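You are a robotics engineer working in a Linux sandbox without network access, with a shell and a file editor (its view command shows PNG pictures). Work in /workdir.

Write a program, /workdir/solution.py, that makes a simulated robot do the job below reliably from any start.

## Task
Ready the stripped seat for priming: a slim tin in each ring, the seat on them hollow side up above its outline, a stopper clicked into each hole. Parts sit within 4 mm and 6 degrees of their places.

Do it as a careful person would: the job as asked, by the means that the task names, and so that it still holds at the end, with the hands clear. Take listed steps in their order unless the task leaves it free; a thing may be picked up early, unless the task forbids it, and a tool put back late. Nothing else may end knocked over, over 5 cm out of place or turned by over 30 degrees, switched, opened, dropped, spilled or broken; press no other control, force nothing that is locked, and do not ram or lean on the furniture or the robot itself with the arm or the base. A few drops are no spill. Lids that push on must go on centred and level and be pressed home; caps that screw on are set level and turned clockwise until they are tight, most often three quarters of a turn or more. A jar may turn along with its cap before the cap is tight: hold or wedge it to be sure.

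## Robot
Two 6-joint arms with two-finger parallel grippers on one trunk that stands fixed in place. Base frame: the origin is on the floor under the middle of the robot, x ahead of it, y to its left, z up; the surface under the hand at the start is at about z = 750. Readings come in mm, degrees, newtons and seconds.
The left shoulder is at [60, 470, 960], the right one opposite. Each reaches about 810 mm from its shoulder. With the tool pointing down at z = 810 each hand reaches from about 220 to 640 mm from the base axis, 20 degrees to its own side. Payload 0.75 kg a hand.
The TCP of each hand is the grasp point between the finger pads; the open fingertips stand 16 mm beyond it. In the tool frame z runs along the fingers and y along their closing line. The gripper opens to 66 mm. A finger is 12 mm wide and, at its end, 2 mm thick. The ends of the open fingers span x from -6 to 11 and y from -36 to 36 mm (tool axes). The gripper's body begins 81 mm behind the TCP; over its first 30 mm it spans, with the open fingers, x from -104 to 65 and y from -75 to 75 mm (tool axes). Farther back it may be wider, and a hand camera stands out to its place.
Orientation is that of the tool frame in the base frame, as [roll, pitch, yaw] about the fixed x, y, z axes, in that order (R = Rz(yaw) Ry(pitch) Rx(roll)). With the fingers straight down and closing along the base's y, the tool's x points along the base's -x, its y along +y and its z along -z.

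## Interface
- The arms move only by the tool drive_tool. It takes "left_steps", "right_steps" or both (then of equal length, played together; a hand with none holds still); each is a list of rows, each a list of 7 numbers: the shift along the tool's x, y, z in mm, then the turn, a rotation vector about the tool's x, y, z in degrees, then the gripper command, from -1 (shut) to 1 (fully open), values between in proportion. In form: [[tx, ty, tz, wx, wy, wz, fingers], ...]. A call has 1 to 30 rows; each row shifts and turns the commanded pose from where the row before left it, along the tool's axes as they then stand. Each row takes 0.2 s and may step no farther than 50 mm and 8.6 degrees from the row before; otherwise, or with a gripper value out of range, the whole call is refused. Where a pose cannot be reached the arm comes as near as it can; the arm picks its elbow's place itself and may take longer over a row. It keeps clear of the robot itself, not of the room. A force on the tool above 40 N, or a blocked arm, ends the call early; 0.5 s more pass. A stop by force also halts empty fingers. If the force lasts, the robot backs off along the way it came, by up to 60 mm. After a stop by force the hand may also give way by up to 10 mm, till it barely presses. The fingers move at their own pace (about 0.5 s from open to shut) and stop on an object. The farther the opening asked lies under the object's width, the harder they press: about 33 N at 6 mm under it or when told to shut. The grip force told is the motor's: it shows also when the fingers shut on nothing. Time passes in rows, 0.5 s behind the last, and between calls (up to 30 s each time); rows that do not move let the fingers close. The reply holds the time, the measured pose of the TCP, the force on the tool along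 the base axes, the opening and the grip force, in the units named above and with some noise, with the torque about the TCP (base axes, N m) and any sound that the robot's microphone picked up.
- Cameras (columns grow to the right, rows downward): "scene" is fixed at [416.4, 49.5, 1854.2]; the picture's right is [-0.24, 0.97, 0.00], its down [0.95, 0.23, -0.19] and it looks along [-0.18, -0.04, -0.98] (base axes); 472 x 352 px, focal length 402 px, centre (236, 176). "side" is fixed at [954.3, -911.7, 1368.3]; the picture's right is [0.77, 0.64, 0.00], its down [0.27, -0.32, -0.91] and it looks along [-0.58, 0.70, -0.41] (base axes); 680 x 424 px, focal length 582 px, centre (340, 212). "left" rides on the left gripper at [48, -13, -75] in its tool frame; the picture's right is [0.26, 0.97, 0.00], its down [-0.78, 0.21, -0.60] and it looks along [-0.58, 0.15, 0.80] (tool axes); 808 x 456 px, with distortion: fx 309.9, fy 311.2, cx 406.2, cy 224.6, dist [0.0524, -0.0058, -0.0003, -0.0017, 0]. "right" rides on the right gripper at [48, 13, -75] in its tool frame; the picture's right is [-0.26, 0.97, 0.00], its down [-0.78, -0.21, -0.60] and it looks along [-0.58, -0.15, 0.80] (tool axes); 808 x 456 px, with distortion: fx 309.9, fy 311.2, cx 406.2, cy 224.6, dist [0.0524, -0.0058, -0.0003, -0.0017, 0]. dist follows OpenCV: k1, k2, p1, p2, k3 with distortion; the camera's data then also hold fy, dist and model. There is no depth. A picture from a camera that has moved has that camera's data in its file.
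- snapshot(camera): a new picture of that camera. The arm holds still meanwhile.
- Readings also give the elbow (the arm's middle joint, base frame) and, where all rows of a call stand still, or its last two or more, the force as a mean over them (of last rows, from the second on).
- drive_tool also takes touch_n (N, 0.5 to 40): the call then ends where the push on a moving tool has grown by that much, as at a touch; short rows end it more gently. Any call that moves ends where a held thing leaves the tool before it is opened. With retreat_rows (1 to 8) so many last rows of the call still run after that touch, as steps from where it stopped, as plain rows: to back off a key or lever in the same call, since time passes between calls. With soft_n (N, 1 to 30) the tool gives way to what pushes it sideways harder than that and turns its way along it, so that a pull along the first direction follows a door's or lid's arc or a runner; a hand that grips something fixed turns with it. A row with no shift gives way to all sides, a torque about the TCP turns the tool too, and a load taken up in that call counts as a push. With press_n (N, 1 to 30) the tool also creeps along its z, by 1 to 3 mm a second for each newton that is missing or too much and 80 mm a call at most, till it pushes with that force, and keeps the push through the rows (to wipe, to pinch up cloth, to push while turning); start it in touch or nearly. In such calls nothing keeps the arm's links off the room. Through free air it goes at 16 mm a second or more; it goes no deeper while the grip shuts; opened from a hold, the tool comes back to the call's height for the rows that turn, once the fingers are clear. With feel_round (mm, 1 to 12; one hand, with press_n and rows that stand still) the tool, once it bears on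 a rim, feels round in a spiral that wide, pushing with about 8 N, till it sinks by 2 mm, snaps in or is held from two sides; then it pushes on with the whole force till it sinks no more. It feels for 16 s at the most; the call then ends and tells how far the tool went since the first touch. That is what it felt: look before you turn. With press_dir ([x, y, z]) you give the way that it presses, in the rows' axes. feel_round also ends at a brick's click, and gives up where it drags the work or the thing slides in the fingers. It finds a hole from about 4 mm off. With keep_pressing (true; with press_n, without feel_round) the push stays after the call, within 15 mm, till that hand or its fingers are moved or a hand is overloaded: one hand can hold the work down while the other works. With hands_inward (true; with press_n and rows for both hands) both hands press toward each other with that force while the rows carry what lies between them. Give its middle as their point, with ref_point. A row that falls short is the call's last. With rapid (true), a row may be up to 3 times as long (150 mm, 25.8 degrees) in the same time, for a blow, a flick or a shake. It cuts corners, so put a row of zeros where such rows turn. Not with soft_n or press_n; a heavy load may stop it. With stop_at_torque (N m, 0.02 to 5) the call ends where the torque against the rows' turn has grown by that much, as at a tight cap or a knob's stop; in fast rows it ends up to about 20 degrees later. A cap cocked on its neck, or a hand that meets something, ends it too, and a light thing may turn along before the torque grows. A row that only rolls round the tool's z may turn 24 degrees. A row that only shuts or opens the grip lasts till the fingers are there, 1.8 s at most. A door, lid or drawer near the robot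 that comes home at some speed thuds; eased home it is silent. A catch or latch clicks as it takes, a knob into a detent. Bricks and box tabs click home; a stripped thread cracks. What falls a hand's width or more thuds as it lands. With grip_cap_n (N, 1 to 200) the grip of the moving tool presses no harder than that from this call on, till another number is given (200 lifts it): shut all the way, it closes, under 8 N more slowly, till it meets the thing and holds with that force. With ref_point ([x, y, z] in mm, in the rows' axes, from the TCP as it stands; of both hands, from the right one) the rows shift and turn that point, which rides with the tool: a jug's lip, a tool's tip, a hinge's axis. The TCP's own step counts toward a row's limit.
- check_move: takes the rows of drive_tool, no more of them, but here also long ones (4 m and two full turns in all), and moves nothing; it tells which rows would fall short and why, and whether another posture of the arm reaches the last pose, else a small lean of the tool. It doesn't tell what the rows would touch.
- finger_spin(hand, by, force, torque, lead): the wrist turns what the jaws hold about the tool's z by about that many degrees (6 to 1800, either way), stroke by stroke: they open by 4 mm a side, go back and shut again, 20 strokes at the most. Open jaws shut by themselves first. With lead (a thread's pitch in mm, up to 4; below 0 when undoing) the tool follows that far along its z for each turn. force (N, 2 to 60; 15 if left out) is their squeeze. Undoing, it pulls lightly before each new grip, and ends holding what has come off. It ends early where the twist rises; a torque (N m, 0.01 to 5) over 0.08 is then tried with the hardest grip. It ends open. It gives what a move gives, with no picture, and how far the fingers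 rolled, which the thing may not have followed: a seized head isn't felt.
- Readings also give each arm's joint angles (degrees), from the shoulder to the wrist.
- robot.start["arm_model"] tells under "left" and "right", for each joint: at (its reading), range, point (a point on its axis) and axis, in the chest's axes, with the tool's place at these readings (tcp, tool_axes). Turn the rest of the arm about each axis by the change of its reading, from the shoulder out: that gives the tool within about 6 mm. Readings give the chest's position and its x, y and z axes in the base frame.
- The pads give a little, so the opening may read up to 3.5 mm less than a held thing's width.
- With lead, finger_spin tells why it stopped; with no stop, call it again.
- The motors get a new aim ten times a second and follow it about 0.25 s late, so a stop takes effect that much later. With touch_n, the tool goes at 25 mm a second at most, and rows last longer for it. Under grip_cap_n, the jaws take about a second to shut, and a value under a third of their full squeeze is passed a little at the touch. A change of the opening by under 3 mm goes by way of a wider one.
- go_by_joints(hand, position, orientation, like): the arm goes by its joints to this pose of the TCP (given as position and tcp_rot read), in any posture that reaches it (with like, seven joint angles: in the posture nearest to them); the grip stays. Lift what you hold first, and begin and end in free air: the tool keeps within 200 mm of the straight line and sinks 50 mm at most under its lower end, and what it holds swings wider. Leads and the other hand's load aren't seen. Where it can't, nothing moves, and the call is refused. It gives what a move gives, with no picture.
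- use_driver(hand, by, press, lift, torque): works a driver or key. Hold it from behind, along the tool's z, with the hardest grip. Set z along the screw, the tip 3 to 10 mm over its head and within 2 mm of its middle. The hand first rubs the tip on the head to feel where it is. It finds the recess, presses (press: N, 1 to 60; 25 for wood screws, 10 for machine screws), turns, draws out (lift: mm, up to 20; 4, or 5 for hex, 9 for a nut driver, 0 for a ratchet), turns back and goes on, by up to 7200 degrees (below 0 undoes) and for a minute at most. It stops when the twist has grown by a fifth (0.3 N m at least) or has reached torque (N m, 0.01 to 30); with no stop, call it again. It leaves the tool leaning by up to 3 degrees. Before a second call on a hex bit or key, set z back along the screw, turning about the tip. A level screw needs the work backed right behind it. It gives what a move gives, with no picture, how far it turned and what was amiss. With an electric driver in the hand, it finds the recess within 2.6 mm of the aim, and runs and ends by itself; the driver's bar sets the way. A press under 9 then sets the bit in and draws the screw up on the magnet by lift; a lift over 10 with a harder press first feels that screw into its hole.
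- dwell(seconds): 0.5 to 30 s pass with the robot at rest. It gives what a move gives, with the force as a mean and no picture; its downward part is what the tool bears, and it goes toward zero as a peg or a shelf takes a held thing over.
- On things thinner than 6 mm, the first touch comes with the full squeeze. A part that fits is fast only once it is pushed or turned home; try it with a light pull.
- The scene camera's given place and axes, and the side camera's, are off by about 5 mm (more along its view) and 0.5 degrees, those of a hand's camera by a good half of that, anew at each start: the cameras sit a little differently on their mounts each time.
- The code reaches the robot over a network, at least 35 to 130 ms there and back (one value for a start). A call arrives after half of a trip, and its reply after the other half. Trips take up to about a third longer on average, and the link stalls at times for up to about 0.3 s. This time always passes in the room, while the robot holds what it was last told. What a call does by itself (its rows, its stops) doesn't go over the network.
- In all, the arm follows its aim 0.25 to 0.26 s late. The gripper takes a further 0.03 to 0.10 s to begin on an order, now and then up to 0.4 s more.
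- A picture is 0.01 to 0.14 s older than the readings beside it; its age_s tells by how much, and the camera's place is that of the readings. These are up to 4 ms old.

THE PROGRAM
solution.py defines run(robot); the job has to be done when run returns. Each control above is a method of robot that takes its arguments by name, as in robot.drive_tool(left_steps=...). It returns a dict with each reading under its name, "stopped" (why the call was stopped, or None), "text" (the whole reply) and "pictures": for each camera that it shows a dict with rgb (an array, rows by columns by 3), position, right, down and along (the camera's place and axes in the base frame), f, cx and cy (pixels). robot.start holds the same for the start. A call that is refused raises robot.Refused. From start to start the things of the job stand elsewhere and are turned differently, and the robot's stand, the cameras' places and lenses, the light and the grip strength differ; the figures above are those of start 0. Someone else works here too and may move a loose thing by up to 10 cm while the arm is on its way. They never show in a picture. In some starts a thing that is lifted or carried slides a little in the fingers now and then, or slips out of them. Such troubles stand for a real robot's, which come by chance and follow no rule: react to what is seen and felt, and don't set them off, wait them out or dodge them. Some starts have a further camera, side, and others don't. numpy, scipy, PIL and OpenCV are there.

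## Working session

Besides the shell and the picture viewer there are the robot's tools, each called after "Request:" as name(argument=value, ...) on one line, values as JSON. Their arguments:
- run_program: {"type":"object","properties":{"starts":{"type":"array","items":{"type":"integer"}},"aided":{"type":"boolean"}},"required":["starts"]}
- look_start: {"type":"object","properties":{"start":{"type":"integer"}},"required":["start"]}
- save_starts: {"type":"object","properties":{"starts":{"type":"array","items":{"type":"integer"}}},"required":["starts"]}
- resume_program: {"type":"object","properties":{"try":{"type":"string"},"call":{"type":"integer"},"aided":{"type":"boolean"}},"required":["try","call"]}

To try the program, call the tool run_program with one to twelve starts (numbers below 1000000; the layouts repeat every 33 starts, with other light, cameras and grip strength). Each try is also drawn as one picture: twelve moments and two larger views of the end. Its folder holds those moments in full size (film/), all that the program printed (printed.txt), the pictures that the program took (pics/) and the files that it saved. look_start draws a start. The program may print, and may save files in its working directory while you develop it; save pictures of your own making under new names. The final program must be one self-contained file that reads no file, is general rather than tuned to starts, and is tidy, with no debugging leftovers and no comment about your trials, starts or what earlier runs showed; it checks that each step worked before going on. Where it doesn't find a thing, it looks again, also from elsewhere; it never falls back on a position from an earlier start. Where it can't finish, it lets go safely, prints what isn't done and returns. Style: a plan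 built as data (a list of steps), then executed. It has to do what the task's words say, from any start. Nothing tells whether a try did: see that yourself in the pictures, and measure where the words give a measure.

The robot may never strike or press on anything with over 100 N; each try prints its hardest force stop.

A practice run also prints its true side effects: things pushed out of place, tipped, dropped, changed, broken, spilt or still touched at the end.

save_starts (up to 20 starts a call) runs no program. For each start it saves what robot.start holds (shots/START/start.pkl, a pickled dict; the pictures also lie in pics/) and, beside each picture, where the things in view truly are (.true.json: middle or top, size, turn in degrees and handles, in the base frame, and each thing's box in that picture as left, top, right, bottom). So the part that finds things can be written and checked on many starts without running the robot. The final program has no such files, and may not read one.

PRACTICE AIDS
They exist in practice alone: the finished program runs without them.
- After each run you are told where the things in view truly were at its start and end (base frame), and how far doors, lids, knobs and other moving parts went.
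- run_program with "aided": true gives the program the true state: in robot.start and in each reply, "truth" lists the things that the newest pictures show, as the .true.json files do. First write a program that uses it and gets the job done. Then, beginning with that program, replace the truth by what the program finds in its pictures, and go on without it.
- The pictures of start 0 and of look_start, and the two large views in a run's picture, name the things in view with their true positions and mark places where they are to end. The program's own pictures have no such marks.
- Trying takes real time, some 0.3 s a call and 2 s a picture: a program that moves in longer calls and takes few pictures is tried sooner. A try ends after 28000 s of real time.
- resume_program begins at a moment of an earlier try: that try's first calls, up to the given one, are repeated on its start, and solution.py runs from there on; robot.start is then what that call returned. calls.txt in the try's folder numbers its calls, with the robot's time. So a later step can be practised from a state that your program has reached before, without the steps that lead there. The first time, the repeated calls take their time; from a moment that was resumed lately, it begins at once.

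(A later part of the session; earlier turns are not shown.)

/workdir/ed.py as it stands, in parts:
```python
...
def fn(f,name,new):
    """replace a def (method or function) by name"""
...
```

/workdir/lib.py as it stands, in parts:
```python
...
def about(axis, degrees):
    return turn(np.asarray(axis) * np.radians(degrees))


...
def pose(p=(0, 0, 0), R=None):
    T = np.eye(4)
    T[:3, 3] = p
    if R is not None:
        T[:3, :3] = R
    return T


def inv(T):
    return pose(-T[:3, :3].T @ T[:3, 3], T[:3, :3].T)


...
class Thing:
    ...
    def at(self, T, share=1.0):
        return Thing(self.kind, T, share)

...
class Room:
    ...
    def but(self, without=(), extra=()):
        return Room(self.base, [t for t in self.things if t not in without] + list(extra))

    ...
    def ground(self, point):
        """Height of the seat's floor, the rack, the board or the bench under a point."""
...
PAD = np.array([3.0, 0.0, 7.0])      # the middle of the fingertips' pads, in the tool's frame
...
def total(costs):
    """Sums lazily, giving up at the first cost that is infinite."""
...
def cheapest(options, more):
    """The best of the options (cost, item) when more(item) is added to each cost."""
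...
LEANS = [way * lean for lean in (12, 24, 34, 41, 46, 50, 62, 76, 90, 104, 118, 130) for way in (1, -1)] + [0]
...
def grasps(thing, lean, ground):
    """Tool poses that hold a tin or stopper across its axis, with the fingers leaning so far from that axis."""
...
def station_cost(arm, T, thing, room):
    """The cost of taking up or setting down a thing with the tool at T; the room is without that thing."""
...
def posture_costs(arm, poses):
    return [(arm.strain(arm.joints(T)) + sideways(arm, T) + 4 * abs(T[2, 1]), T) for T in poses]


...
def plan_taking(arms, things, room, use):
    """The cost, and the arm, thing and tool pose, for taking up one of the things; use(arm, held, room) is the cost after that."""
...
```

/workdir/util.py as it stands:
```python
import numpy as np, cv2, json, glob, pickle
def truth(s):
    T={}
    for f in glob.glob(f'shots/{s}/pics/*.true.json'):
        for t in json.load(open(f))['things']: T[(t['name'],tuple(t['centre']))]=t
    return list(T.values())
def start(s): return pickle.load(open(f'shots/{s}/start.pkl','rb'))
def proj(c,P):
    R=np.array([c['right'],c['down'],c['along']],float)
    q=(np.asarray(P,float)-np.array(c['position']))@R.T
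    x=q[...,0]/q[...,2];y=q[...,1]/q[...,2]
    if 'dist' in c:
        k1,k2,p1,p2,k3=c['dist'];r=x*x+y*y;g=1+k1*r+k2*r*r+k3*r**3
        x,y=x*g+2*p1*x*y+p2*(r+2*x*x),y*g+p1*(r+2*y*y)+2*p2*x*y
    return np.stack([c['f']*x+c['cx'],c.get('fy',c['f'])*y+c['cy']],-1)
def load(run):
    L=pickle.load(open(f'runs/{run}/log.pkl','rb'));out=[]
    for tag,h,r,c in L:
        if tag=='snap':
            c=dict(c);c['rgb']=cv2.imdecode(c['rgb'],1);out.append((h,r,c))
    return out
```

```bash
cd /workdir && cat src/d_arm.py src/e_room.py
```

```text
# ---------------------------------------------------------------- the arms

def angle_about(axis, u, v):
    u, v = u - axis * (axis @ u), v - axis * (axis @ v)
    return np.arctan2(axis @ cross(u, v), u @ v)


class Chain:
    """An arm's kinematics as its motors tell them, in the robot's base frame. Angles are radians."""

    def __init__(self, model, chest):
        live = [j for j, (low, high) in enumerate(model["range"]) if high > low]
        self.live = live
        self.at = np.radians(model["at"])[live]
        self.low, self.high = np.radians(model["range"])[live].T
        self.axes = unit(np.array(model["axis"])[live] @ chest[:3, :3].T)
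        self.points = apply(chest, np.array(model["point"])[live])
        u, _, vt = np.linalg.svd(np.array(model["tool_axes"]).T)
        self.tool = chest @ pose(model["tcp"], u @ vt)

    def forward(self, q):
        """The tool's pose, and each joint's axis and point."""
        T, axes, points = np.eye(4), [], []
        for axis, point, change in zip(self.axes, self.points, q - self.at):
            axes.append(T[:3, :3] @ axis)
            points.append(apply(T, point))
            R = turn(axis * change)
            T = T @ pose(point - R @ point, R)
        return T @ self.tool, np.array(axes), np.array(points)

    def inverse(self, T):
        """Joint angles with the elbow up and the wrist bent down; None if T is too far away."""
        a, p = self.axes, self.points
        wrist = apply(T @ inv(self.tool), p[4])
        d = np.zeros(6)
        d[0] = angle_about(a[0], p[4] - p[0], wrist - p[0])
        reach = turn(-a[0] * d[0]) @ (wrist - p[1])
        upper, fore = p[2] - p[1], p[4] - p[2]
        cos = (reach @ reach - upper @ upper - fore @ fore) / (2 * norm(upper) * norm(fore))
        if abs(cos) > 1:
            return None
        d[2] = np.arccos(cos) - angle_about(a[2], upper, fore)
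        d[1] = angle_about(a[1], upper + turn(a[2] * d[2]) @ fore, reach)
        rest = (turn(a[0] * d[0]) @ turn(a[1] * d[1]) @ turn(a[2] * d[2])).T @ T[:3, :3] @ self.tool[:3, :3].T
        bend = angle_about(a[4], a[3], a[5])
        wanted = np.radians(angle(a[3], rest @ a[5]))
        d[4] = min((wanted - bend, -wanted - bend), key=lambda change: -(self.at[4] + change))
        d[3] = angle_about(a[3], turn(a[4] * d[4]) @ a[5], rest @ a[5])
        d[5] = angle_about(a[5], a[4], (turn(a[3] * d[3]) @ turn(a[4] * d[4])).T @ rest @ a[4])
        return (self.at + d + np.pi) % (2 * np.pi) - np.pi


class Arm:
    """One arm with its camera. It learns from the board where its tool truly is, and moves in the board's frame."""

    SLACK = spread(0.7, 0.2)
    FRICTION = np.radians([0.17, 0.95, 0.35, 0.22, 0.3, 0.22])
    STILL = np.radians([0.025, 0.03, 0.04, 0.1, 0.08, 0.15])
    STIFFNESS = np.array([300.0, 310.0, 370.0, 100.0, 100.0, 100.0]) * 1000     # N mm for each radian
    SAG = np.array([0.0, 13.0, 8.0, 0.0, 3.0, 0.0])      # each joint gives as if under so many newtons at the tool

    def __init__(self, body, name):
        self.body, self.name = body, name
        self.side = 1 if name == "left" else -1
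        start = body.readings
        self.chain = Chain(start["arm_model"][name], pose(start["chest position"], np.array(start["chest axes"]).T))
        self.aim, self.grip = self.read, 1.0
        self.adrift = True     # the commanded pose is not known exactly
        self.middle, self.friction, self.push = np.zeros(6), self.FRICTION.copy(), np.zeros(6)
        self.lens = Picture(start["pictures"][name])
        self.mount, self.mount_known = inv(self.read) @ self.lens.T, False
        self.lens.hidden = self.lens.silhouette(finger_bodies(66), 4, inv(self.mount))
        self.parked = self.chain.inverse(pose([310, 640 * self.side, 1050], tool_down(25 * self.side)))
        self.base = np.eye(4)
        self.errors = np.zeros(18)    # nudge of the base, offsets of the joints, nudge of the tool
        self.doubt = np.diag(np.r_[11, 11, 6, np.radians([0.3, 0.3, 0.8, 0.7, 0.7, 0.7, 3, 2, 3]),
                                   0.6, 0.4, 0.5, np.radians([0.15] * 3)] ** 2)
        self.local, self.local_at = np.zeros(6), np.eye(4)
        self.held = None     # the tin or stopper in the hand, in the tool's frame

    def reading(self, what):
        return np.array(self.body.readings[f"{self.name}_{what}"], float)

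    @property
    def read(self):
        turned = Rotation.from_euler("xyz", self.reading("tcp_rot"), degrees=True)
        return pose(self.reading("position"), turned.as_matrix())

    @property
    def opening(self):
        return float(self.reading("width"))

    @property
    def q(self):
        told, exact = np.radians(self.reading("joint angles"))[self.chain.live], self.chain.inverse(self.read)
        return told if exact is None or abs(exact - told).max() > 0.02 else exact

    def modelled(self, q, errors):
        T = self.chain.forward(q + errors[6:12])[0]
        return nudged(np.eye(4), errors[:6]) @ self.base @ T @ nudged(np.eye(4), errors[12:])

    def nearby(self, T):
        """The part of the last measured error that still holds at the pose T."""
        away = gap(T, self.local_at)
        return self.local * np.exp(-(norm(away[:3]) / 150) ** 2 - (norm(away[3:]) / 0.5) ** 2)

    def place(self, q):
        """Where the tool is in the board's frame when the joints read q."""
        T = self.modelled(q, self.errors)
        return nudged(T, self.nearby(T))

    @property
    def tool(self):
        return self.place(self.q)

    def joints(self, T):
        """The joint readings that put the tool at T, or None if it is too far away."""
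        if norm(apply(T, [0, 0, -200]) - apply(self.base, self.chain.points[1])) > 640:
            return None
        T = nudged(T, -self.nearby(T)) @ inv(nudged(np.eye(4), self.errors[12:]))
        q = self.chain.inverse(inv(nudged(np.eye(4), self.errors[:6]) @ self.base) @ T)
        return None if q is None else q - self.errors[6:12]

    def strain(self, q):
        """How awkward a posture is: 0 for an easy one, infinite for one that must not be used."""
        if q is None:
            return np.inf
        low, easy_low = np.array([[-120, -85, 23, -125, 14, -165], [-100, -70, 48, -80, 32, -130]])
        high, easy_high = np.array([[120, 65, 165, 125, 118, 165], [100, 54, 150, 80, 105, 130]])
        q = np.degrees(q)
        over = np.maximum((easy_low - q) / (easy_low - low), (q - easy_high) / (high - easy_high))
        return np.inf if over.max() > 1 else float((np.maximum(over, 0) ** 2).sum())

    def heading(self, point):
        way = np.asarray(point) - apply(self.base, self.chain.points[1])
        return float(np.degrees(np.arctan2(way[1], way[0])))

    # -- seeing

    def snap(self):
        picture = self.body.snap(self.name)
        picture.T = self.tool @ self.mount
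        picture.hidden = picture.silhouette(finger_bodies(self.opening), 4, inv(self.mount))
        return picture

    def find_mount(self, picture):
        """Finds how the camera sits on the hand, from a picture of the open fingers."""
        edges = finger_edges(self.opening)
        fit = Fit([(picture, lambda eye: edges, lambda x: inv(nudged(self.mount, x)), 0 * picture.hidden)],
                  spread([2.5, 2.5, 3.5], 0.25), 0.7)
        if fit.share[0] > 0.7:
            self.mount, self.mount_known = nudged(self.mount, fit.x), True

    def allow_for_shift(self, mm):
        """The board lies loose, and may have been pushed so far."""
        self.doubt[:6, :6] += spread([mm, mm, 0], [0, 0, mm / 8])

    def locate(self, picture, covers=(), seat=None, unsure=None):
        """Places a new picture by the board in it, and learns the arm's errors from that.

        A seat, whose pose has the covariance unsure, is fitted along. Returns the fit, or None if it failed.
        """
        q = self.q
        self.allow_for_shift(0.3)
        guess = self.modelled(q, self.errors)
        steps = 0.01 * np.sqrt(np.diag(self.doubt))
        slope = np.column_stack([gap(self.modelled(q, self.errors + d), guess) / h for d, h in zip(np.diag(steps), steps)])
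        prior = slope @ self.doubt @ slope.T + self.SLACK
        hidden = picture.hidden | picture.silhouette(covers, 6)

        def seen(x):
            return inv(nudged(guess, x) @ self.mount)

        if seat is None:
            fit = Fit([(picture, lambda eye: BOARD, seen, hidden)], prior)
        else:
            fit = Fit([(picture, lambda eye: BOARD, seen, hidden | picture.silhouette([seat.hull()], 8)),
                       (picture, seat_edges, lambda x: seen(x) @ nudged(seat.T, x[6:]), hidden)], block_diag(prior, unsure))
        x, cov = fit.x[:6], fit.cov[:6, :6]
        if fit.found[-1] < 30 or fit.share[-1] < 0.4 or x @ np.linalg.solve(prior, x) > 60:
            return None
        gain = self.doubt @ slope.T @ np.linalg.inv(prior)
        self.errors = self.errors + gain @ x
        self.doubt = self.doubt - gain @ (prior - cov) @ gain.T
        self.local_at = nudged(guess, x)
        self.local = gap(self.local_at, self.modelled(q, self.errors))
        picture.T = self.tool @ self.mount
        return fit

    # -- moving

    def rejoin(self):
        """Sets the commanded pose outright: from mere steps it is not known at the start, after a stop or after falling short."""
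        T = self.chain.forward(self.parked + self.bend(self.parked, np.zeros(3)))[0]
        self.body.call("go_by_joints", hand=self.name, position=T[:3, 3].tolist(), like=self.reading("joint angles").tolist(),
                       orientation=Rotation.from_matrix(T[:3, :3]).as_euler("xyz", degrees=True).tolist())
        self.aim, self.middle, self.push, self.adrift = T, np.zeros(6), self.bend(self.parked, np.zeros(3)), False

    def bend(self, q, force):
        """How far the soft joints must be aimed beyond q for the tool to stay there and push with this force."""
        T, axes, points = self.chain.forward(q)
        levers = np.cross(axes, T[:3, 3] - points)
        return (levers @ force + levers[:, 2] * self.SAG) / self.STIFFNESS

    def lead(self, most):
        """How far the joints are aimed ahead against their friction, up to so many times what that takes."""
        aimed = self.chain.inverse(self.aim)
        ahead = 0 if aimed is None else aimed - self.q - self.push - self.middle
        return self.middle + np.clip(ahead, -most * self.friction, most * self.friction)

    def aims(self, path, force):
        """Commanded poses for a path of joint readings, each joint aimed ahead by what its friction takes."""
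        q, way, aims, lead, before = self.q, np.zeros(6), [], self.lead(1.5), self.push
        for k, goal in enumerate(path):
            moves = abs(goal - q) > self.STILL
            way, q = np.where(moves, np.sign(goal - q), way), np.where(moves, goal, q)
            lead = np.where(way == 0, lead, self.middle + way * self.friction)
            self.push = before + (self.bend(q, force) - before) * (k + 1) / len(path)
            aims.append(self.chain.forward(q + lead + self.push)[0])
        return aims, q, way

    def rows(self, poses):
        steps = [inv(a) @ b for a, b in zip(poses, poses[1:])]
        return [np.r_[step[:3, 3], np.degrees(rotvec(step[:3, :3])), self.grip].tolist() for step in steps]

    def learn(self, goal, way):
        surprise = np.clip(goal - self.q, -0.015, 0.015) * abs(way)
        surprise[[3, 5]] *= min(1.0, 2 * np.sin(goal[4]) ** 2)
        friction = np.clip(self.friction + 0.15 * way * surprise, 0.5 * self.FRICTION, 1.8 * self.FRICTION)
        self.middle = np.clip(self.middle + 0.55 * surprise - way * (friction - self.friction), -0.04, 0.04)
        self.friction = friction

    def sweep(self, q0, q1, stride=34.0, twist=7.0):
        """A path that takes the joints evenly from q0 to q1."""
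        poses = [self.chain.forward(q0 + (q1 - q0) * t)[0] for t in np.linspace(0, 1, 7)]
        steps = [gap(b, a) for a, b in zip(poses, poses[1:])]
        count = int(np.ceil(6 * max(max(norm(d[:3]) / stride, np.degrees(norm(d[3:])) / twist) for d in steps) + 1e-6))
        return [q0 + (q1 - q0) * k / count for k in range(1, count + 1)]

    def path(self, poses):
        path = [self.joints(T) for T in poses]
        if any(q is None or q[2] < np.radians(17) for q in path):
            raise Trouble(f"the {self.name} arm does not reach that far")
        return path

    def line(self, *goals, stride=20.0, twist=6.0, **options):
        """Moves the tool straight through the goals."""
        poses = [self.tool]
        for goal in goals:
            poses += between(poses[-1], goal, stride, twist)
        return self.body.follow({self: self.path(poses[1:])}, **options)

    def miss(self, T, point=(0, 0, 0)):
        return norm(apply(self.tool, point) - apply(T, point))

    def settle(self, T, within, point=(0, 0, 0)):
        """Corrects the tool until a point that rides with it is where the pose T wants it."""
        for _ in range(3):
            if self.miss(T, point) > within:
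                self.body.follow({self: self.path([T])})
        return self.miss(T, point)

    def open_to(self, opening, **options):
        self.body.open_to([self], opening, **options)


class Body:
    """The link to the robot, with its newest readings."""

    def __init__(self, robot):
        self.robot, self.readings = robot, dict(robot.start)
        self.cameras = list(robot.start["pictures"])
        self.arms = self.moving = [Arm(self, "left"), Arm(self, "right")]
        self.sounds = []     # each snap or pop, with the places of the hands that moved

    def call(self, control, **arguments):
        try:
            reply = getattr(self.robot, control)(**arguments)
        except self.robot.Refused as refusal:
            raise Trouble(str(refusal)) from None
        self.readings.update(reply)
        for sound in re.findall("snap|pop", str(reply.get("heard"))):
            self.sounds.append((sound, [arm.tool[:3, 3] for arm in self.moving]))
        return reply

    def snap(self, camera):
        return Picture(self.call("snapshot", camera=camera)["pictures"][camera])

    def drive(self, aims, rest=0, **options):
        """Leads each arm's commanded pose through its aims. Returns why the robot stopped early, or None."""
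        self.moving, poses = list(aims), [[arm.aim for arm in aims]]
        for goals in zip(*aims.values()):
            count = max(len(between(start, goal, 48.0, 8.4)) for start, goal in zip(poses[-1], goals))
            poses += [[nudged(start, gap(goal, start) * k / count) for start, goal in zip(poses[-1], goals)]
                      for k in range(1, count + 1)]
        poses += poses[-1:] * rest
        for first in range(0, len(poses) - 1, 30):
            ways = dict(zip(aims, zip(*poses[first:first + 31])))
            reply = self.call("drive_tool", **{f"{arm.name}_steps": arm.rows(way) for arm, way in ways.items()}, **options)
            for arm, way in ways.items():
                arm.aim = arm.read if reply["stopped"] else way[-1]
                arm.adrift |= bool(reply["stopped"]) or f"{arm.name} hand out of reach" in reply["text"]
            if reply["stopped"]:
                return reply["stopped"]
        return None

    def follow(self, paths, force=(0, 0, 0), free=True, **options):
        """Leads arms along paths of equal length. Moves in free air teach the joints' friction."""
        plans = {arm: arm.aims(path, np.asarray(force, float)) for arm, path in paths.items()}
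        stopped = self.drive({arm: plan[0] for arm, plan in plans.items()}, **options)
        if free and not stopped:
            for arm, plan in plans.items():
                arm.learn(*plan[1:])
        return stopped

    def relax(self, arms):
        """Aims the arms at where they are, so that they stop pressing."""
        aims = {}
        for arm in arms:
            lead, arm.push = arm.lead(0.6), arm.bend(arm.q, np.zeros(3))
            aims[arm] = [arm.chain.forward(arm.q + lead + arm.push)[0]]
        self.drive(aims)

    def open_to(self, arms, opening, **options):
        for arm in arms:
            arm.grip = float(np.clip(opening / 33 - 1, -1, 1))
        return self.drive({arm: [] for arm in arms}, 2, **options)


# ---------------------------------------------------------------- the room, for keeping clear of things

def balls(radius, xs, ys, zs):
    return np.array([[x, y, z, radius] for x in xs for y in ys for z in zs], float)


def moved(T, some):
    return np.column_stack([apply(T, some[:, :3]), some[:, 3]])


def finger_balls(opening):
    rows = []
    for z in (14.5, 8, 1, -7, -16, -26, -37, -49, -62):
        low, high = np.interp(z, [-62, -37, 15.5], [-28, -20, -1]), np.interp(z, [-49, -26, 15.5], [28, 17, 8.2])
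        thick = np.interp(z, [-49, -26, 15.5], [27, 20, 2])
        rows += [[x, side * (opening / 2 + y), z, 1.0] for side in (1, -1) for y in (1, thick - 1)
                 for x in np.linspace(low + 1, high - 1, 3)]
    return np.array(rows)


def hand_balls(side):
    """The rail, the camera, the housing opposite it, and the wrist."""
    return np.vstack([balls(15, (-14, 14), np.linspace(-62, 62, 7), [-93]),
                      balls(15, (30, 51), [-13 * side], [-84]),
                      balls(20, (-60, -87), (-9, 9), (-112, -135)),
                      balls(40, [0], [0], (-130, -165, -200))])


def box_distance(points, low, high):
    out = np.maximum(np.subtract(low, points), np.subtract(points, high))
    return np.linalg.norm(np.maximum(out, 0), axis=1) + np.minimum(out.max(1), 0)


def slab_distance(across, z, low, high):
    up = np.maximum(low - z, z - high)
    return np.hypot(np.maximum(across, 0), np.maximum(up, 0)) + np.minimum(np.maximum(across, up), 0)


class Thing:
    """A tin, a stopper or the seat. T has its origin under the middle of the upright thing."""

    SIZES = {"tin": (TIN_RADIUS, TIN_HEIGHT), "stopper": (STOPPER_RADIUS, STOPPER_HEIGHT), "seat": (0.0, SEAT_HEIGHT)}

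    def __init__(self, kind, T, share=1.0):
        self.kind, self.T, self.share = kind, T, share
        self.radius, self.height = self.SIZES[kind]

    @property
    def foot(self):
        return self.T[:3, 3]

    @property
    def middle(self):
        return apply(self.T, [0, 0, self.height / 2])

    @property
    def tilt(self):
        return angle(self.T[:3, 2], Z)

    def at(self, T, share=1.0):
        return Thing(self.kind, T, share)

    def apart_from(self, things):
        """Whether none of the things can be this very one."""
        return all(other.kind != self.kind or norm(other.middle - self.middle) > 1.8 * self.radius for other in things)

    def distance(self, points):
        p = apply(inv(self.T), points)
        if self.kind != "seat":
            return slab_distance(np.hypot(p[:, 0], p[:, 1]) - self.radius, p[:, 2], 0, self.height)
        out = saddle_distance(p)
        wall = slab_distance(abs(out + SEAT_WALL / 2) - SEAT_WALL / 2, p[:, 2], 0, self.height)
        return np.minimum(wall, slab_distance(out, p[:, 2], 0, SEAT_FLOOR))

    def hull(self):
        """Points whose convex hull is the thing."""
        if self.kind == "seat":
            return apply(self.T, np.vstack([saddle(0, z, 40)[0] for z in (0, self.height)]))
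        return apply(self.T, drum(self.radius, 0, self.height))

    def balls(self):
        if self.kind == "seat":
            return moved(self.T, np.column_stack([np.vstack([saddle(-8, 8, 50)[0], saddle(-35, 8, 20)[0]]), [8] * 70]))
        edge = self.radius / 3
        rings = [circle([0, 0, z], self.radius - edge, 8, "any").points for z in np.linspace(edge, self.height - edge, 4)]
        return moved(self.T, np.column_stack([np.vstack(rings), [edge] * 32]))


class Room:
    """What stands around: the board, the robot's own table, the tools behind the board, and loose things."""

    def __init__(self, base, things=()):
        self.base, self.things = base, list(things)
        self.boxes = [([-3000, -3000, -100], [3000, 3000, BENCH]),
                      ([*-BOARD_HALF, -100], [*BOARD_HALF, 0]),
                      ([*(RACK[1, :2] - RACK_HALF), -100], [*(RACK[1, :2] + RACK_HALF), RACK[1, 2]]),
                      ([128, -3000, -100], [3000, 3000, 42]),
                      ([235, -3000, -100], [3000, 3000, 260])]
        self.own = [([-400, -640, 780], [198, 640, 843]), ([-250, -60, 843], [-60, 60, 2000]),
                    ([-100, 385, 843], [145, 555, 940]), ([-100, -555, 843], [145, -385, 940])]

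    def but(self, without=(), extra=()):
        return Room(self.base, [t for t in self.things if t not in without] + list(extra))

    def levels(self):
        """The heights that things may rest at, from the top down."""
        return [t.foot[2] + SEAT_FLOOR for t in self.things if t.kind == "seat"] + [RACK[1, 2], 0.0, BENCH]

    def ground(self, point):
        """Height of the seat's floor, the rack, the board or the bench under a point."""
        for seat in (t for t in self.things if t.kind == "seat" and point[2] > t.foot[2]):
            if saddle_distance(apply(inv(seat.T), [point]))[0] < 0:
                return seat.foot[2] + SEAT_FLOOR
        if (abs(point[:2] - RACK[1, :2]) < RACK_HALF).all():
            return RACK[1, 2]
        return 0.0 if (abs(point[:2]) < BOARD_HALF + 1).all() else BENCH

    def clearance(self, some, skip=(), floor=True):
        """How near the balls come to anything; without floor, to anything but the bench or board that they are over."""
        if len(some) == 0:
            return np.inf
        points = some[:, :3]
        own = apply(inv(self.base), points)
        near = [box_distance(points, *box) for box in self.boxes[0 if floor else 1 if points[:, 2].min() < 1.5 else 2:]]
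        near += [box_distance(own, *box) for box in self.own]
        near += [t.distance(points) for t in self.things if t not in skip]
        near += [slab_distance(abs(np.hypot(*(points - ring)[:, :2].T) - RING_RADIUS) - 2, points[:, 2], -100, RING_HEIGHT)
                 for ring in RINGS]
        return float((np.min(near, 0) - some[:, 3]).min())


def arm_balls(arm, q, T=None):
    """Balls round an arm's hand, forearm and upper arm, without the fingers."""
    points = apply(arm.base, arm.chain.forward(q + arm.errors[6:12])[2])
    links = np.vstack([np.linspace(points[4], points[2], 7)[1:], np.linspace(points[2], points[1], 7)[1:3]])
    hand = moved(arm.place(q) if T is None else T, hand_balls(arm.side))
    return np.vstack([hand, np.column_stack([links, [42] * len(links)])])


def bulk(arm, q=None, opening=None):
    """Balls round a whole arm with its fingers and what they hold."""
    q = arm.q if q is None else q
    T = arm.place(q)
    fingers = finger_balls(max(arm.opening, 33 * (arm.grip + 1)) if opening is None else opening)
    return np.vstack([arm_balls(arm, q, T), moved(T, fingers)] + ([moved(T, arm.held.balls())] if arm.held else []))


def apart(a, b):
    return float((cdist(a[:, :3], b[:, :3]) - a[:, 3:] - b[:, 3]).min())
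```

```bash
cd /workdir && sed -n '70,180p' runs/027_start67/notes.txt | grep -v "look_at_seat" | cut -c1-190 | sed -n '1,75p'
```

```text
[296] click_a_stopper/push_in/slide STOP None HEARD snap
[296] push 0 0 [0.8 0.3 8.7] [1.  0.9 0.3] True
[302] == a stopper is clicked into the near rear hole clock 484.60 [-0.1  0.  -0.  -0.1  0.2  0.3  1.1  0.5] [ 0.1 -0.1  0.2  0.2  0.1  0.   1.3  0.4]
[307] inspect right stopper [  15.4 -439.4    4.2] tilt 0  | err [0.4 0.6 0.2] tilt 0
[319] check_hold right [ 6.5 -0.1 10.2] axis [-66.   -0.1 -75.2] w 11.80 0.85 stopper [  14.4 -439.2   44.8] tilt 0  | err [ 0.4  1.8 -1.2] tilt 0
[319] INJECT drop stopper 21 of 23
[321] PRINT Not yet so that a stopper is clicked into the near rear hole: the right arm was stopped on its way.
[326] == the parts are found clock 537.20 [0.  0.  0.  0.  0.  0.  1.  0.4] [ 0.1 -0.   0.3  0.2  0.2 -0.3  1.1  0.4]
[345] inspect right stopper [-61.3 -45.2 100.9] tilt 91  | err [-0.3  0.8 -1.1] tilt 92
[347] inspect right stopper [ -45.4 -439.     4.6] tilt 0  | err [0.6 1.  0.6] tilt 0
[347]    seat [  3.5 -82.7 100. ] tilt 0 yaw -0.4 | err [1.5 1.3 0. ] tilt 0 yaw 0.0
[347]    tin [ -0.5 -26.4  46.4] tilt 1  | err [-1.5 -0.4  0.4] tilt 0
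[347]    tin [  -0.6 -163.4   46. ] tilt 1  | err [-0.6 -0.4 -0. ] tilt 0
[347]    stopper [ 62.4 -20.6 108.3] tilt 0  | err [2.4 1.4 0.3] tilt 0
[347]    stopper [-61.3 -45.2 100.9] tilt 91  | err [-0.3  0.8 -1.1] tilt 92
[347]    stopper [ -45.4 -439.     4.6] tilt 0  | err [0.6 1.  0.6] tilt 0
[347] == a stopper is clicked into the near rear hole clock 588.10 [0.  0.  0.  0.  0.  0.  0.8 0.5] [ 0.  -0.  -0.2  0.1  0.   0.   1.1  0.4]
[349] inspect right stopper [ -45.4 -438.8    4.1] tilt 0  | err [0.6 1.2 0.1] tilt 0
[361] check_hold right [ 5.  0. 10.] axis [-41.9   1.6 -90.8] w 12.10 0.79 stopper [ -45.4 -440.6   46.9] tilt 1  | err [-0.4  1.4 -1.1] tilt 2
[363] check_hold right [5.2 0.1 9.7] axis [-40.6   1.6 -91.4] w 12.00 0.81 stopper [ -2.2 -70.1 152.5] tilt 1  | err [-0.2  0.9  0.5] tilt 1
[366] check_hold right [ 5.1 -0.  10.2] axis [-41.7   1.2 -90.9] w 12.00 0.80 stopper [  0.3 -69.1 124.4] tilt 1  | err [0.3 0.9 0.4] tilt 0
[375] inspect right stopper [ -1.1 -70.  108.5] tilt 0  | err [-0.1  1.   0.5] tilt 0
[375] == a stopper is clicked into the near rear hole clock 620.80 [0.  0.  0.  0.  0.  0.  0.8 0.5] [ 0.  -0.1 -0.2 -0.1  0.3  0.2  1.2  0.5]
[377] inspect right stopper [-61.3 -45.3 101.9] tilt 91  | err [-0.3  0.7 -0.1] tilt 92
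[390] check_hold right [ 0.5 -0.1 10.4] axis [-96.9  -0.4  24.7] w 12.20 0.84 stopper [-59.8 -46.8 138.6] tilt 92  | err [-0.8  0.2  0.6] tilt 92
[390] PRINT Not yet so that a stopper is clicked into the near rear hole: the stopper cannot be set down as it is held.
[392] check_hold right [ 0.8 -0.1 10. ] axis [-96.8  -0.5  25.1] w 12.20 0.81 stopper [ -90.8 -245.8   48.2] tilt 92  | err [-0.8  0.2  0.2] tilt 92
[395] check_hold right [ 0.8 -0.1 10. ] axis [-96.9  -1.   24.7] w 12.20 0.75 stopper [ -88.7 -244.2   23.3] tilt 91  | err [-0.7 -0.2  0.3] tilt 92
[401] == the parts are found clock 658.10 [0.  0.  0.  0.  0.  0.  0.8 0.5] [ 0.1 -0.3 -0.   0.   0.2  0.   1.2  0.3]
[419] inspect right stopper [ -0.7 -70.6 107.8] tilt 0  | err [ 0.3  0.4 -0.2] tilt 0
[421] inspect right stopper [ -88.  -243.9    6.4] tilt 91  | err [-0.   0.1 -0.6] tilt 92
[421]    seat [  3.5 -82.7 100. ] tilt 0 yaw -0.4 | err [1.5 1.3 0. ] tilt 0 yaw 0.0
[421]    tin [ -0.5 -26.4  46.4] tilt 1  | err [-1.5 -0.4  0.4] tilt 0
[421]    tin [  -0.6 -163.4   46. ] tilt 1  | err [-0.6 -0.4 -0. ] tilt 0
[421]    stopper [ 62.5 -20.6 108.3] tilt 0  | err [1.5 1.4 0.3] tilt 0
[421]    stopper [ -0.7 -70.6 107.8] tilt 0  | err [ 0.3  0.4 -0.2] tilt 0
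[421]    stopper [ -88.  -243.9    6.4] tilt 91  | err [-0.   0.1 -0.6] tilt 92
[421] == a stopper is clicked into the near rear hole clock 713.40 [0.  0.  0.  0.  0.  0.  0.8 0.5] [ 0.  -0.1 -0.   0.   0.  -0.1  1.   0.4]
[425] inspect left stopper [ -0.7 -71.6 109.8] tilt 1  | err [ 0.3 -0.6  1.8] tilt 0
[437] check_hold left [ 6.7  0.1 15. ] axis [-43.6  -1.6 -90. ] w 11.80 0.90 stopper [ -1.9 -70.6 136.5] tilt 2  | err [ 1.1 -1.6 -0.5] tilt 2
[439] check_hold left [ 6.8  0.  14.8] axis [-42.9  -1.6 -90.3] w 11.80 0.90 stopper [-54.9 -19.6 147.8] tilt 0  | err [ 1.1 -0.6  0.8] tilt 0
[447] check_hold left [ 6.9 -0.  14.7] axis [-43.9  -0.5 -89.8] w 11.80 0.83 stopper [-56.6 -19.9 149.9] tilt 1  | err [ 1.4 -0.9  0.9] tilt 1
[453] push 0 0 [0.2 0.3 5.9] [ 1.3 -0.8  4.7] False
[454]   force 5 [ 1.4 -1.   4.8] False
[457] check_hold left [ 6.9 -0.  14.6] axis [-43.9  -0.2 -89.9] w 11.80 0.87 stopper [-52.8 -21.6 148. ] tilt 0  | err [ 1.2 -0.6  1. ] tilt 1
[462] push 0 0 [ 1.3 -0.2  7.8] [ 1.5 -0.3  5. ] False
[463]   force 5 [ 1.8 -0.6  4.7] False
[466] check_hold left [ 6.8 -0.  14.7] axis [-44.4   0.2 -89.6] w 11.80 0.80 stopper [-54.7 -23.1 148.5] tilt 1  | err [ 1.3 -1.1  0.5] tilt 1
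[471] push 1.50 0 [2.  0.1 7.2] [ 3.3 -1.6  5. ] False
[472]   force 5 [ 3.7 -2.   4.8] False
[475] check_hold left [ 6.8 -0.1 14.7] axis [-46.1  -0.2 -88.7] w 11.80 0.86 stopper [-52.4 -23.3 148.6] tilt 1  | err [ 1.6 -1.3  0.6] tilt 0
[480] click_a_stopper/push_in/slide STOP None HEARD snap
[480] push -1.50 0 [-0.7  1.   7.1] [-0.7  0.2  1.3] True
[486] == a stopper is clicked into the nose hole clock 793.80 [ 0.  -0.   0.1 -0.4 -0.1  0.3  1.1  0.4] [ 0.   0.1  0.  -0.  -0.   0.1  1.   0.5]
[491] inspect right stopper [ -88.1 -244.     6.6] tilt 91  | err [-0.1  0.  -0.4] tilt 92
[503] check_hold right [ 2.8  0.  11.1] axis [-96.7  -0.1  25.5] w 11.90 0.78 stopper [ -88.7 -246.    44.5] tilt 92  | err [ 0.3 -1.   0.5] tilt 93
[505] check_hold right [ 2.4 -0.1 11.8] axis [-96.7  -1.2  25.6] w 11.90 0.85 stopper [   0.4 -339.4   48.1] tilt 90  | err [-0.6 -0.4  0.1] tilt 91
[508] check_hold right [ 2.4 -0.1 11.9] axis [-96.7  -1.6  25.5] w 11.90 0.83 stopper [  -0.3 -340.4   23.3] tilt 91  | err [-0.3 -0.4 -0.7] tilt 91
[517] inspect right stopper [   1.2 -339.5    7. ] tilt 92  | err [ 0.2 -0.5 -0. ] tilt 92
[517] == a stopper is clicked into the nose hole clock 844.00 [0.  0.  0.  0.  0.  0.  1.1 0.5] [ 0.1 -0.3 -0.1 -0.1  0.1 -0.1  1.1  0.4]
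[519] inspect right stopper [   1.2 -339.6    7.2] tilt 91  | err [ 0.2 -0.6  0.2] tilt 92
[531] check_hold right [ 4.8 -0.1 11.6] axis [-88.9   0.  -45.8] w 11.90 0.80 stopper [   1.1 -339.5   45. ] tilt 91  | err [ 0.1 -0.5 -2. ] tilt 92
[531] PRINT Not yet so that a stopper is clicked into the nose hole: the stopper cannot be pushed in as it is held.
[533] check_hold right [ 4.8 -0.1 11.6] axis [-89.1   0.  -45.5] w 11.90 0.76 stopper [  -0.4 -334.7   47.5] tilt 92  | err [-0.4 -0.7 -1.5] tilt 92
[536] check_hold right [ 4.9 -0.1 11.5] axis [-89.3  -0.1 -45.1] w 11.90 0.79 stopper [   0.5 -334.7   22.5] tilt 92  | err [ 0.5 -0.7 -1.5] tilt 92
[542] == the parts are found clock 868.90 [0.  0.  0.  0.  0.  0.  1.1 0.5] [ 0.1 -0.5 -0.2  0.1  0.1  0.1  1.2  0.5]
[561] inspect right stopper [  -0.2 -332.6    7.4] tilt 91  | err [-0.2  0.4  0.4] tilt 92
[561]    seat [  4.  -82.2 100. ] tilt 0 yaw -0.5 | err [1.  0.8 0. ] tilt 0 yaw 0.0
[561]    tin [ -0.5 -26.4  46.4] tilt 1  | err [-1.5 -0.4  0.4] tilt 0
[561]    tin [  -0.6 -163.4   46. ] tilt 1  | err [-0.6 -0.4 -0. ] tilt 0
[561]    stopper [ 63.1 -20.1 108.3] tilt 0  | err [2.1 0.9 0.3] tilt 0
[561]    stopper [-53.9 -19.9 109.3] tilt 0  | err [1.1 0.1 1.3] tilt 0
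[561]    stopper [  -0.2 -332.6    7.4] tilt 91  | err [-0.2  0.4  0.4] tilt 92
[561] == a stopper is clicked into the nose hole clock 919.90 [0.  0.  0.  0.  0.  0.  1.1 0.6] [-0.  -0.   0.1 -0.1 -0.1 -0.1  1.   0.6]
[563] inspect right stopper [   0.3 -332.4    7.8] tilt 91  | err [0.3 0.6 0.8] tilt 92
```

```bash
cd /workdir && cp lib.py lib_before.py && cat > e18.py <<'EOF'
from ed import *
fn('g_plans.py','plan_taking','''def plan_taking(arms, things, room, use):
    """The cost, and the arm, thing and tool pose, for taking up one of the things; use(arm, held, room) is the cost after that."""
    def cost_of_use(way):
        """A lying thing must also serve if it comes up a little askew."""
        arm, thing, G = way
        tilts = (0, 2.5, -2.5) if thing.tilt > 45 else (0,)
        holds = (thing.at(inv(G @ pose(PAD, about(Y, tilt)) @ pose(-PAD)) @ thing.T) for tilt in tilts)
        return total(use(arm, held, room.but([thing])) for held in holds) / len(tilts)

    options = []
    for arm, thing, lean in ((arm, thing, lean) for arm in arms for thing in things for lean in LEANS):
        rest = room.but([thing])
        poses = grasps(thing, lean, room.ground(thing.middle))
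        cost, G = cheapest(posture_costs(arm, poses), lambda T: station_cost(arm, T, thing, rest))
        options.append((cost + abs(lean) / 80 + 0.4 * (lean < 0), (arm, thing, G)))
    return cheapest(options, cost_of_use)
''')
EOF
python e18.py && ./build.sh && grep -n "def plan_taking" -A18 lib.py | tail -5; cat ed.py; (timeout 560 python fake.py "[11,15,22,25]" > o1.txt 2>&1 & timeout 560 python fl.py stopper "range(0,10)" > o2.txt 2>&1; wait); cat o1.txt o2.txt | cut -c1-250
```

```text
1350-        options.append((cost + abs(lean) / 80 + 0.4 * (lean < 0), (arm, thing, G)))
1351-    return cheapest(options, cost_of_use)
1352-
1353-
1354-def free_spots(room, thing, near, apart_from_seat):
import re
def sub(f,a,b,n=1):
    s=open('src/'+f).read(); assert s.count(a)>=1,(f,a[:60]); assert n!=1 or s.count(a)==1,(f,'multi',a[:60]); open('src/'+f,'w').write(s.replace(a,b))
def fn(f,name,new):
    """replace a def (method or function) by name"""
    s=open('src/'+f).read(); m=re.search(r'^( *)def '+name+r'\(.*?(?=^\n*(?:(?!\1 )[ ]*\S)|\Z)',s,re.S|re.M)
    L=s.split('\n');i=[k for k,l in enumerate(L) if re.match(r' *def '+name+r'\(',l)];assert len(i)==1,(name,i);i=i[0]
    ind=len(L[i])-len(L[i].lstrip());j=i+1
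    while j<len(L) and (not L[j].strip() or len(L[j])-len(L[j].lstrip())>ind):j+=1
    while not L[j-1].strip():j-=1
    if new: L[i:j]=new.strip('\n').split('\n')
    else:
        while j<len(L) and not L[j].strip():j+=1
        L[i:j]=[]
    open('src/'+f,'w').write('\n'.join(L))
11 [422  70] |4 sR-0:0.7 |4 sR24:0.8 |5 tL12:0.2 |5 tR-47:1.5 |6 |6 |7 |9 sR41:2.0 |10 sR34:1.9 |11 sR-0:0.3 |12 |13 79s 1515
15 [372 120] |4 sR-0:0.1 |4 - - - - - - TURN - - - - - - - - - - - - - - sR15:1.9 |4 - - - sL43:2.6 |4 sR0:0.1 |5 tR24:0.4 |5 tR-0:0.1 |6 |6 |7 |9 sR41:2.2 |10 sR34:2.0 |11 sR0:0.4 |12 |13 93s 1656
22 [522  70] |4 sR12:0.2 |4 sR24:0.9 |4 sR-1:3.2 |5 tR41:0.9 |5 tR12:0.2 |6 |6 |7 |9 sR50:2.9 |10 sR41:1.9 |11 sR12:0.7 |12 |13 52s 1584
25 [572 -30] |4 sR-0:0.1 |4 sR12:0.2 |5 tR34:0.5 |5 tR-40:1.4 |6 |6 |7 |9 sR50:2.2 |10 sR41:2.6 |11 sR12:0.9 |12 |13 32s 1444
0 [ 56.  20. 103.] 218 28 [472 120] |8 |9 sL-40:2.4 |10 sR41:1.8 |11 sR12:0.3 25s 575
1 [  81. -334.    7.] 342 15 [372 120] |8 |9 sR41:2.0 |10 sR41:2.0 |11 TURN sR-0:1.8 |11 sR44:4.2 67s 703
2 [-36. -25. 103.] 33 27 [422  20] |8 |9 sR41:2.0 |10 sL-43:2.7 |11 sR-0:0.3 20s 595
3 [-47. -31. 103.] 210 26 [522  70] |8 |9 sL-49:2.5 |10 sR41:1.9 |11 sR12:0.4 19s 570
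4 [  2.  49. 103.] 29 23 [472  70] |8 |9 sR50:2.2 |10 sR41:1.9 |11 TURN PICKl[-28. -28.] |2 |11 sL-39:3.2 |11 sR24:0.6 53s 793
5 [  55. -163.    7.] 103 22 [522  70] |8 |9 sR50:2.9 |10 sR41:1.9 |11 TURN MAKE |1 |2 |4 TURN sR-39:6.3 |4 sR40:2.9 |7 |11 sR12:0.5 54s 1392
6 [ -28. -230.    7.] 135 14 [472  70] |8 |9 sR50:2.2 |10 sR41:1.9 |11 TURN PICKr[-40.   0.] |2 |11 sR-48:2.8 51s 677
7 [ 71. -43. 103.] 81 31 [472 120] |8 |9 sR34:1.3 |8 |9 TURN PICKl[-28.  28.] |2 |8 |9 sL-49:2.2 |10 sL24:0.6 |11 sR12:0.3 42s 853
8 [  88. -253.    7.] 284 23 [472  70] |8 |9 sR50:2.2 |10 sR41:1.9 |11 TURN sR14:2.5 |11 sR-39:4.6 48s 718
9 [ -38. -123.  103.] 280 13 [522  70] |8 |9 sR50:2.9 |10 sR41:1.9 |11 sR-48:3.3 18s 622
```

```bash
cd /workdir && grep -c "cost_of_use" lib.py && grep -c "end for end" lib.py; (timeout 560 python fl.py tin "range(0,16)" > o1.txt 2>&1 & timeout 560 python fl.py stopper "range(10,24)" > o2.txt 2>&1; wait); cat o1.txt o2.txt | cut -c1-200
```

```text
2
1
0 [ -41. -381.   27.] 6 28 [472 120] |5 TURN tR-28:1.6 |5 tR39:3.8 9s 256
1 [  52. -261.   27.] 163 15 [372 120] |5 tR-40:1.7 2s 164
2 [  11. -331.   27.] 156 27 [422  20] |5 tR-44:1.7 3s 163
3 [ -39. -102.   27.] 251 26 [522  70] |5 tR49:2.2 2s 174
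4 [ 2. 49. 27.] 29 23 [472  70] |5 TURN tL14:2.5 |5 tL-43:2.6 5s 266
5 [  55. -163.   27.] 103 22 [522  70] |5 TURN tR27:5.2 |5 tR-49:1.5 6s 254
6 [ -28. -230.   27.] 135 14 [472  70] |5 TURN tR-39:7.5 |5 tL-40:1.7 9s 321
7 [ 71. -43.  27.] 81 31 [472 120] |5 tL-43:3.5 2s 170
8 [ -44. -128.   27.] 218 23 [472  70] |5 tR39:4.3 2s 171
9 [39. 21. 27.] 310 13 [522  70] |5 TURN MAKE tR41:0.9 |5 TURN tL28:1.9 |5 tR-49:2.9 |5 tR12:0.2 16s 481
10 [-35.  46.  27.] 186 25 [572 -30] |5 tR-49:2.1 2s 166
11 [  16. -292.   27.] 289 4 [522 -30] |5 tR-49:1.4 2s 155
12 [ -44. -208.   27.] 163 20 [522 -30] |5 tR-49:1.6 3s 174
13 [ 64. -27.  27.] 94 29 [372  20] |5 TURN MAKE tR-0:0.0 |5 tL-40:1.8 |5 tR0:0.0 14s 386
14 [46. 50. 27.] 273 4 [522 -30] |5 TURN tL39:5.4 |5 tR49:2.0 8s 290
15 [  57. -242.   27.] 16 30 [372  70] |5 TURN tR-0:1.7 |5 tR-40:1.3 7s 234
10 [-53. -19. 103.] 54 25 [572 -30] |8 |9 sR50:2.1 |10 sR24:0.9 |10 TURN sR14:3.0 |10 sR41:2.5 |11 sR-44:2.3 33s 805
11 [  -0. -123.  103.] 10 4 [522 -30] |8 |9 sR41:1.9 |10 sR41:2.1 |11 TURN sR-0:2.4 |11 sR-44:2.1 38s 709
12 [  80. -313.    7.] 65 20 [522 -30] |8 |9 sR41:1.9 |10 sR41:2.1 |11 TURN sR-0:2.0 |11 sR-44:2.0 38s 719
13 [ 64. -27. 103.] 94 29 [372  20] |8 |9 sL-28:2.9 |10 sR34:2.0 |11 sR-0:0.3 49s 605
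14 [-25. -77. 103.] 310 4 [522 -30] |8 |9 sR41:1.9 |10 sR41:2.1 |11 sR-39:3.4 20s 631
15 [  57. -242.    7.] 16 30 [372  70] |8 |9 sR41:2.0 |10 sR34:2.0 |11 TURN sR-14:3.4 |11 sR44:4.2 88s 724
16 [ -12. -357.    7.] 125 17 [422  20] |8 |9 sR41:2.0 |10 sR41:2.0 |11 sR-39:3.8 41s 653
17 [ -61. -143.    7.] 133 24 [572  70] |8 |9 sR41:1.3 |8 |9 sL41:1.1 |10 sR41:1.9 |11 TURN MAKE |1 |2 |4 sL40:3.5 |4 sR12:0.2 |7 |11 sR12:0.8 46s 1508
18 [  39. -271.    7.] 30 29 [372  20] |8 |9 sR24:1.9 |10 sR34:2.0 |11 TURN PICKr[40.  0.] |2 |11 TURN sR-14:1.8 |11 sR43:5.2 135s 795
```

```bash
cd /workdir && cat w13.py hd.py hv.py; ls -la held*.pkl; timeout 300 python w13.py 2>&1 | cut -c1-200 | tail -30
```

```text
import glob,re,numpy as np
n=0
for f in sorted(glob.glob('runs/02[0-9]_start*/notes.txt')):
    last=None
    for l in open(f):
        if '==' in l:last=None
        m=re.match(r'\[(\d+)\] check_hold (\w+) \[(.*?)\] axis \[(.*?)\] w (\S+) (\S+) (\w+) \[(.*?)\] tilt (\d+) *\| err \[(.*?)\] tilt (\S+)',l)
        if m:
            n+=1;a=np.array(m[4].split(),float);p=np.array(m[3].split(),float);e=np.array(m[10].split(),float)
            jump=last is not None and (np.linalg.norm(a-last[0])>10 or np.linalg.norm(p-last[1])>(2.5 if m[7]=='stopper' else 6))
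            t0,t1=int(m[9]),float(m[11]);bad=min(abs(t0-t1),abs(180-t0-t1))>6
            if jump or bad:print(f.split('/')[1],m[1],m[7],'JUMP' if jump else '',last and (a-last[0]).round(),last and (p-last[1]).round(),'share',m[6],'err',e.round(),'tilt',t0,t1,'BAD'*bad)
            last=a,p
print(n)
"""collects held pictures -> held_<prefix>.pkl"""
from lg import *
import sys,os
out=[]
for d in sorted(glob.glob(f'runs/{sys.argv[1]}*')):
  run=d[5:];L=readlog(run);S=[e[2] for e in L if e[0]=='snap' and 'arms' in e[2]];nxt={a['n']:b for a,b in zip(S,S[1:])};seq=0
  for p in snaps(run,lambda r:any(a['held'] for a in r['arms'])):
    if not p.held:continue
    a=p.arm;k=p.name=='right';first=p.tag.endswith('take');seq+=first
    if first or 'push_in' not in p.tag:
        if 'seat' not in p.tag:a.locate(p,[t.hull() for t in p.true])
    w=apply(a.tool,p.held.middle);c=[t for t in p.true if t.kind==p.held.kind]
    if not c:continue
    tr=min(c,key=lambda t:norm(t.middle-w))
    if 'arms' in nxt.get(p.n,{}) and nxt[p.n]['arms'][k]['held']:after=Thing(*nxt[p.n]['arms'][k]['held'])
    else:after=None
    c=dict(p.body.robot.c);c['rgb']=cv2.imencode('.png',c['rgb'][:330,200:660])[1];c['cx']-=200
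    out.append(dict(run=run,n=p.n,seq=seq,first=first,tag=p.tag,c=c,mount=a.mount.copy(),held=p.held,after=after,opening=a.opening,tool=a.tool,mid=apply(inv(a.tool),tr.middle),tilt=tr.t['tilt']))
pickle.dump(out,open(f'held_{sys.argv[1]}.pkl','wb'));print(len(out))
from lib import *
from util import *; from mont import mont
P=load('011_start3');O=pickle.load(open('runs/011_start3/log.pkl','rb'))[-1][2]
P=[p for p in P if p[0]=='left'][3:]
ims=[]
for (h,r,c),(T,tool,op) in zip(P,O):
    p=Picture(c);p.T=T
    im=(255*(c['rgb'][...,::-1]/255.)**0.55).astype(np.uint8).copy()
    im=cv2.resize(im,None,fx=2,fy=2,interpolation=cv2.INTER_CUBIC)
    def pt(q,col):
        u=p.project(apply(tool,q))*2+0.5;cv2.circle(im,tuple(np.rint(u).astype(int)),3,col,-1)
    pt([0,0,0],(0,0,255));pt([48,13,-75],(0,255,0))
    B=box([-104,-75,-111],[65,75,-81])
    for i in range(8):
        for j in range(i):
            if bin(i^j).count('1')==1:
                u=p.project(apply(tool,np.linspace(B[i],B[j],5)))*2
                cv2.polylines(im,[np.rint(u).astype(np.int32)],False,(255,200,0),1)
    ims.append(im[::-1,::-1][130:720,480:1130])
mont(ims[:6],3,'v/a.png',0.85,[p[1]['tag'] for p in P])
-rw-r--r-- 1 agent agent 56197160 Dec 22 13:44 held_018.pkl
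023_start77 422 tin JUMP [-0. -0. -0.] [-9.  0.  9.] share 0.60 err [ -1.  -1. -66.] tilt 0 179.0 
024_start69 495 stopper JUMP [-0.  0.  0.] [ 4.  0. -2.] share 0.80 err [ 1. -0. -0.] tilt 0 0.0 
024_start70 340 stopper JUMP [-2.  0.  2.] [1. 0. 2.] share 0.76 err [ 0.  1. -1.] tilt 2 1.0 
024_start77 48 stopper JUMP [1. 1. 0.] [0. 0. 3.] share 0.74 err [-0.  1. -0.] tilt 1 0.0 
024_start79 47 stopper JUMP [-5. -0.  3.] [-1. -0.  4.] share 0.67 err [ 3.  3. -4.] tilt 4 1.0 
024_start96 402 stopper JUMP [ 2.  2. -1.] [ 2.  0. -3.] share 0.70 err [-0. -0.  1.] tilt 2 2.0 
025_start1 129 stopper JUMP [ 76.  -0. -36.] [-4. -0.  2.] share 0.72 err [ 1.  1. -0.] tilt 1 1.0 
025_start12 132 stopper JUMP [24.  1. -3.] [-2.  0. -1.] share 0.65 err [-0.  2. -2.] tilt 1 0.0 
025_start12 137 stopper JUMP [54. -2. 15.] [-6.  0.  0.] share 0.58 err [ 4.  5. -1.] tilt 33 1.0 BAD
025_start13 100 stopper JUMP [17. -0. -6.] [-1.  0.  3.] share 0.79 err [ 0.  1. -2.] tilt 2 2.0 
025_start16 104 tin JUMP [-5.  4. -5.] [-25.  -1.  22.] share 0.51 err [ -1.   1. -56.] tilt 4 179.0 
025_start17 74 stopper JUMP [-23.   0.   2.] [ 2. -0.  2.] share 0.77 err [ 0. -0. -2.] tilt 1 1.0 
025_start6 101 stopper JUMP [ 57.   0. -18.] [-4.  0.  0.] share 0.68 err [ 0.  1. -0.] tilt 1 1.0 
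025_start9 78 stopper JUMP [-4. -0.  2.] [-1. -0.  3.] share 0.75 err [ 3.  3. -4.] tilt 3 0.0 
026_start19 267 stopper JUMP [-4. -1.  3.] [2. 0. 2.] share 0.78 err [-0.  1.  0.] tilt 4 1.0 
026_start28 335 stopper JUMP [-8.  1.  7.] [ 2. -0.  0.] share 0.66 err [ 0. -0.  0.] tilt 5 8.0 
026_start30 74 stopper JUMP [ 4.  2. -1.] [1. 0. 2.] share 0.79 err [-0.  1.  0.] tilt 2 1.0 
026_start40 46 stopper JUMP [-0. -1.  0.] [-1. -0.  3.] share 0.81 err [ 2.  4. -3.] tilt 0 2.0 
026_start40 49 stopper JUMP [ 3. -0. -2.] [ 1.  0. -3.] share 0.76 err [ 0.  2. -1.] tilt 2 2.0 
026_start40 266 stopper JUMP [ 3.  1. -1.] [ 1. -0. -3.] share 0.69 err [ 1. -1. -0.] tilt 2 2.0 
026_start40 284 stopper JUMP [ 0.  0. -0.] [ 3. -0. -1.] share 0.68 err [ 2. -0. -2.] tilt 0 1.0 
027_start23 64 stopper JUMP [37.  2. 17.] [-5. -0. -1.] share 0.79 err [ 6.  1. -2.] tilt 23 1.0 BAD
027_start23 508 stopper JUMP [10. -2. 13.] [-1.  0. -1.] share 0.68 err [-0.  0.  1.] tilt 10 0.0 BAD
027_start54 56 stopper JUMP [-2. -0.  1.] [ 2. -0.  3.] share 0.78 err [ 0.  1. -1.] tilt 2 1.0 
027_start67 84 stopper JUMP [ 2.  0. -0.] [1. 0. 5.] share 0.84 err [ 1.  0. -1.] tilt 1 0.0 
027_start71 118 tin JUMP [-1.  0.  0.] [ 9.  0. 32.] share 0.81 err [-0. -0. -0.] tilt 0 0.0 
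027_start76 84 stopper JUMP [0. 2. 0.] [-0.  0.  4.] share 0.68 err [-0.  1. -0.] tilt 1 0.0 
027_start76 354 stopper JUMP [-3.  1.  2.] [3. 0. 3.] share 0.81 err [-0.  0.  0.] tilt 3 1.0 
027_start76 492 stopper JUMP [ 0. -0.  0.] [0. 0. 3.] share 0.73 err [-1. -0.  2.] tilt 1 1.0 
1879
```

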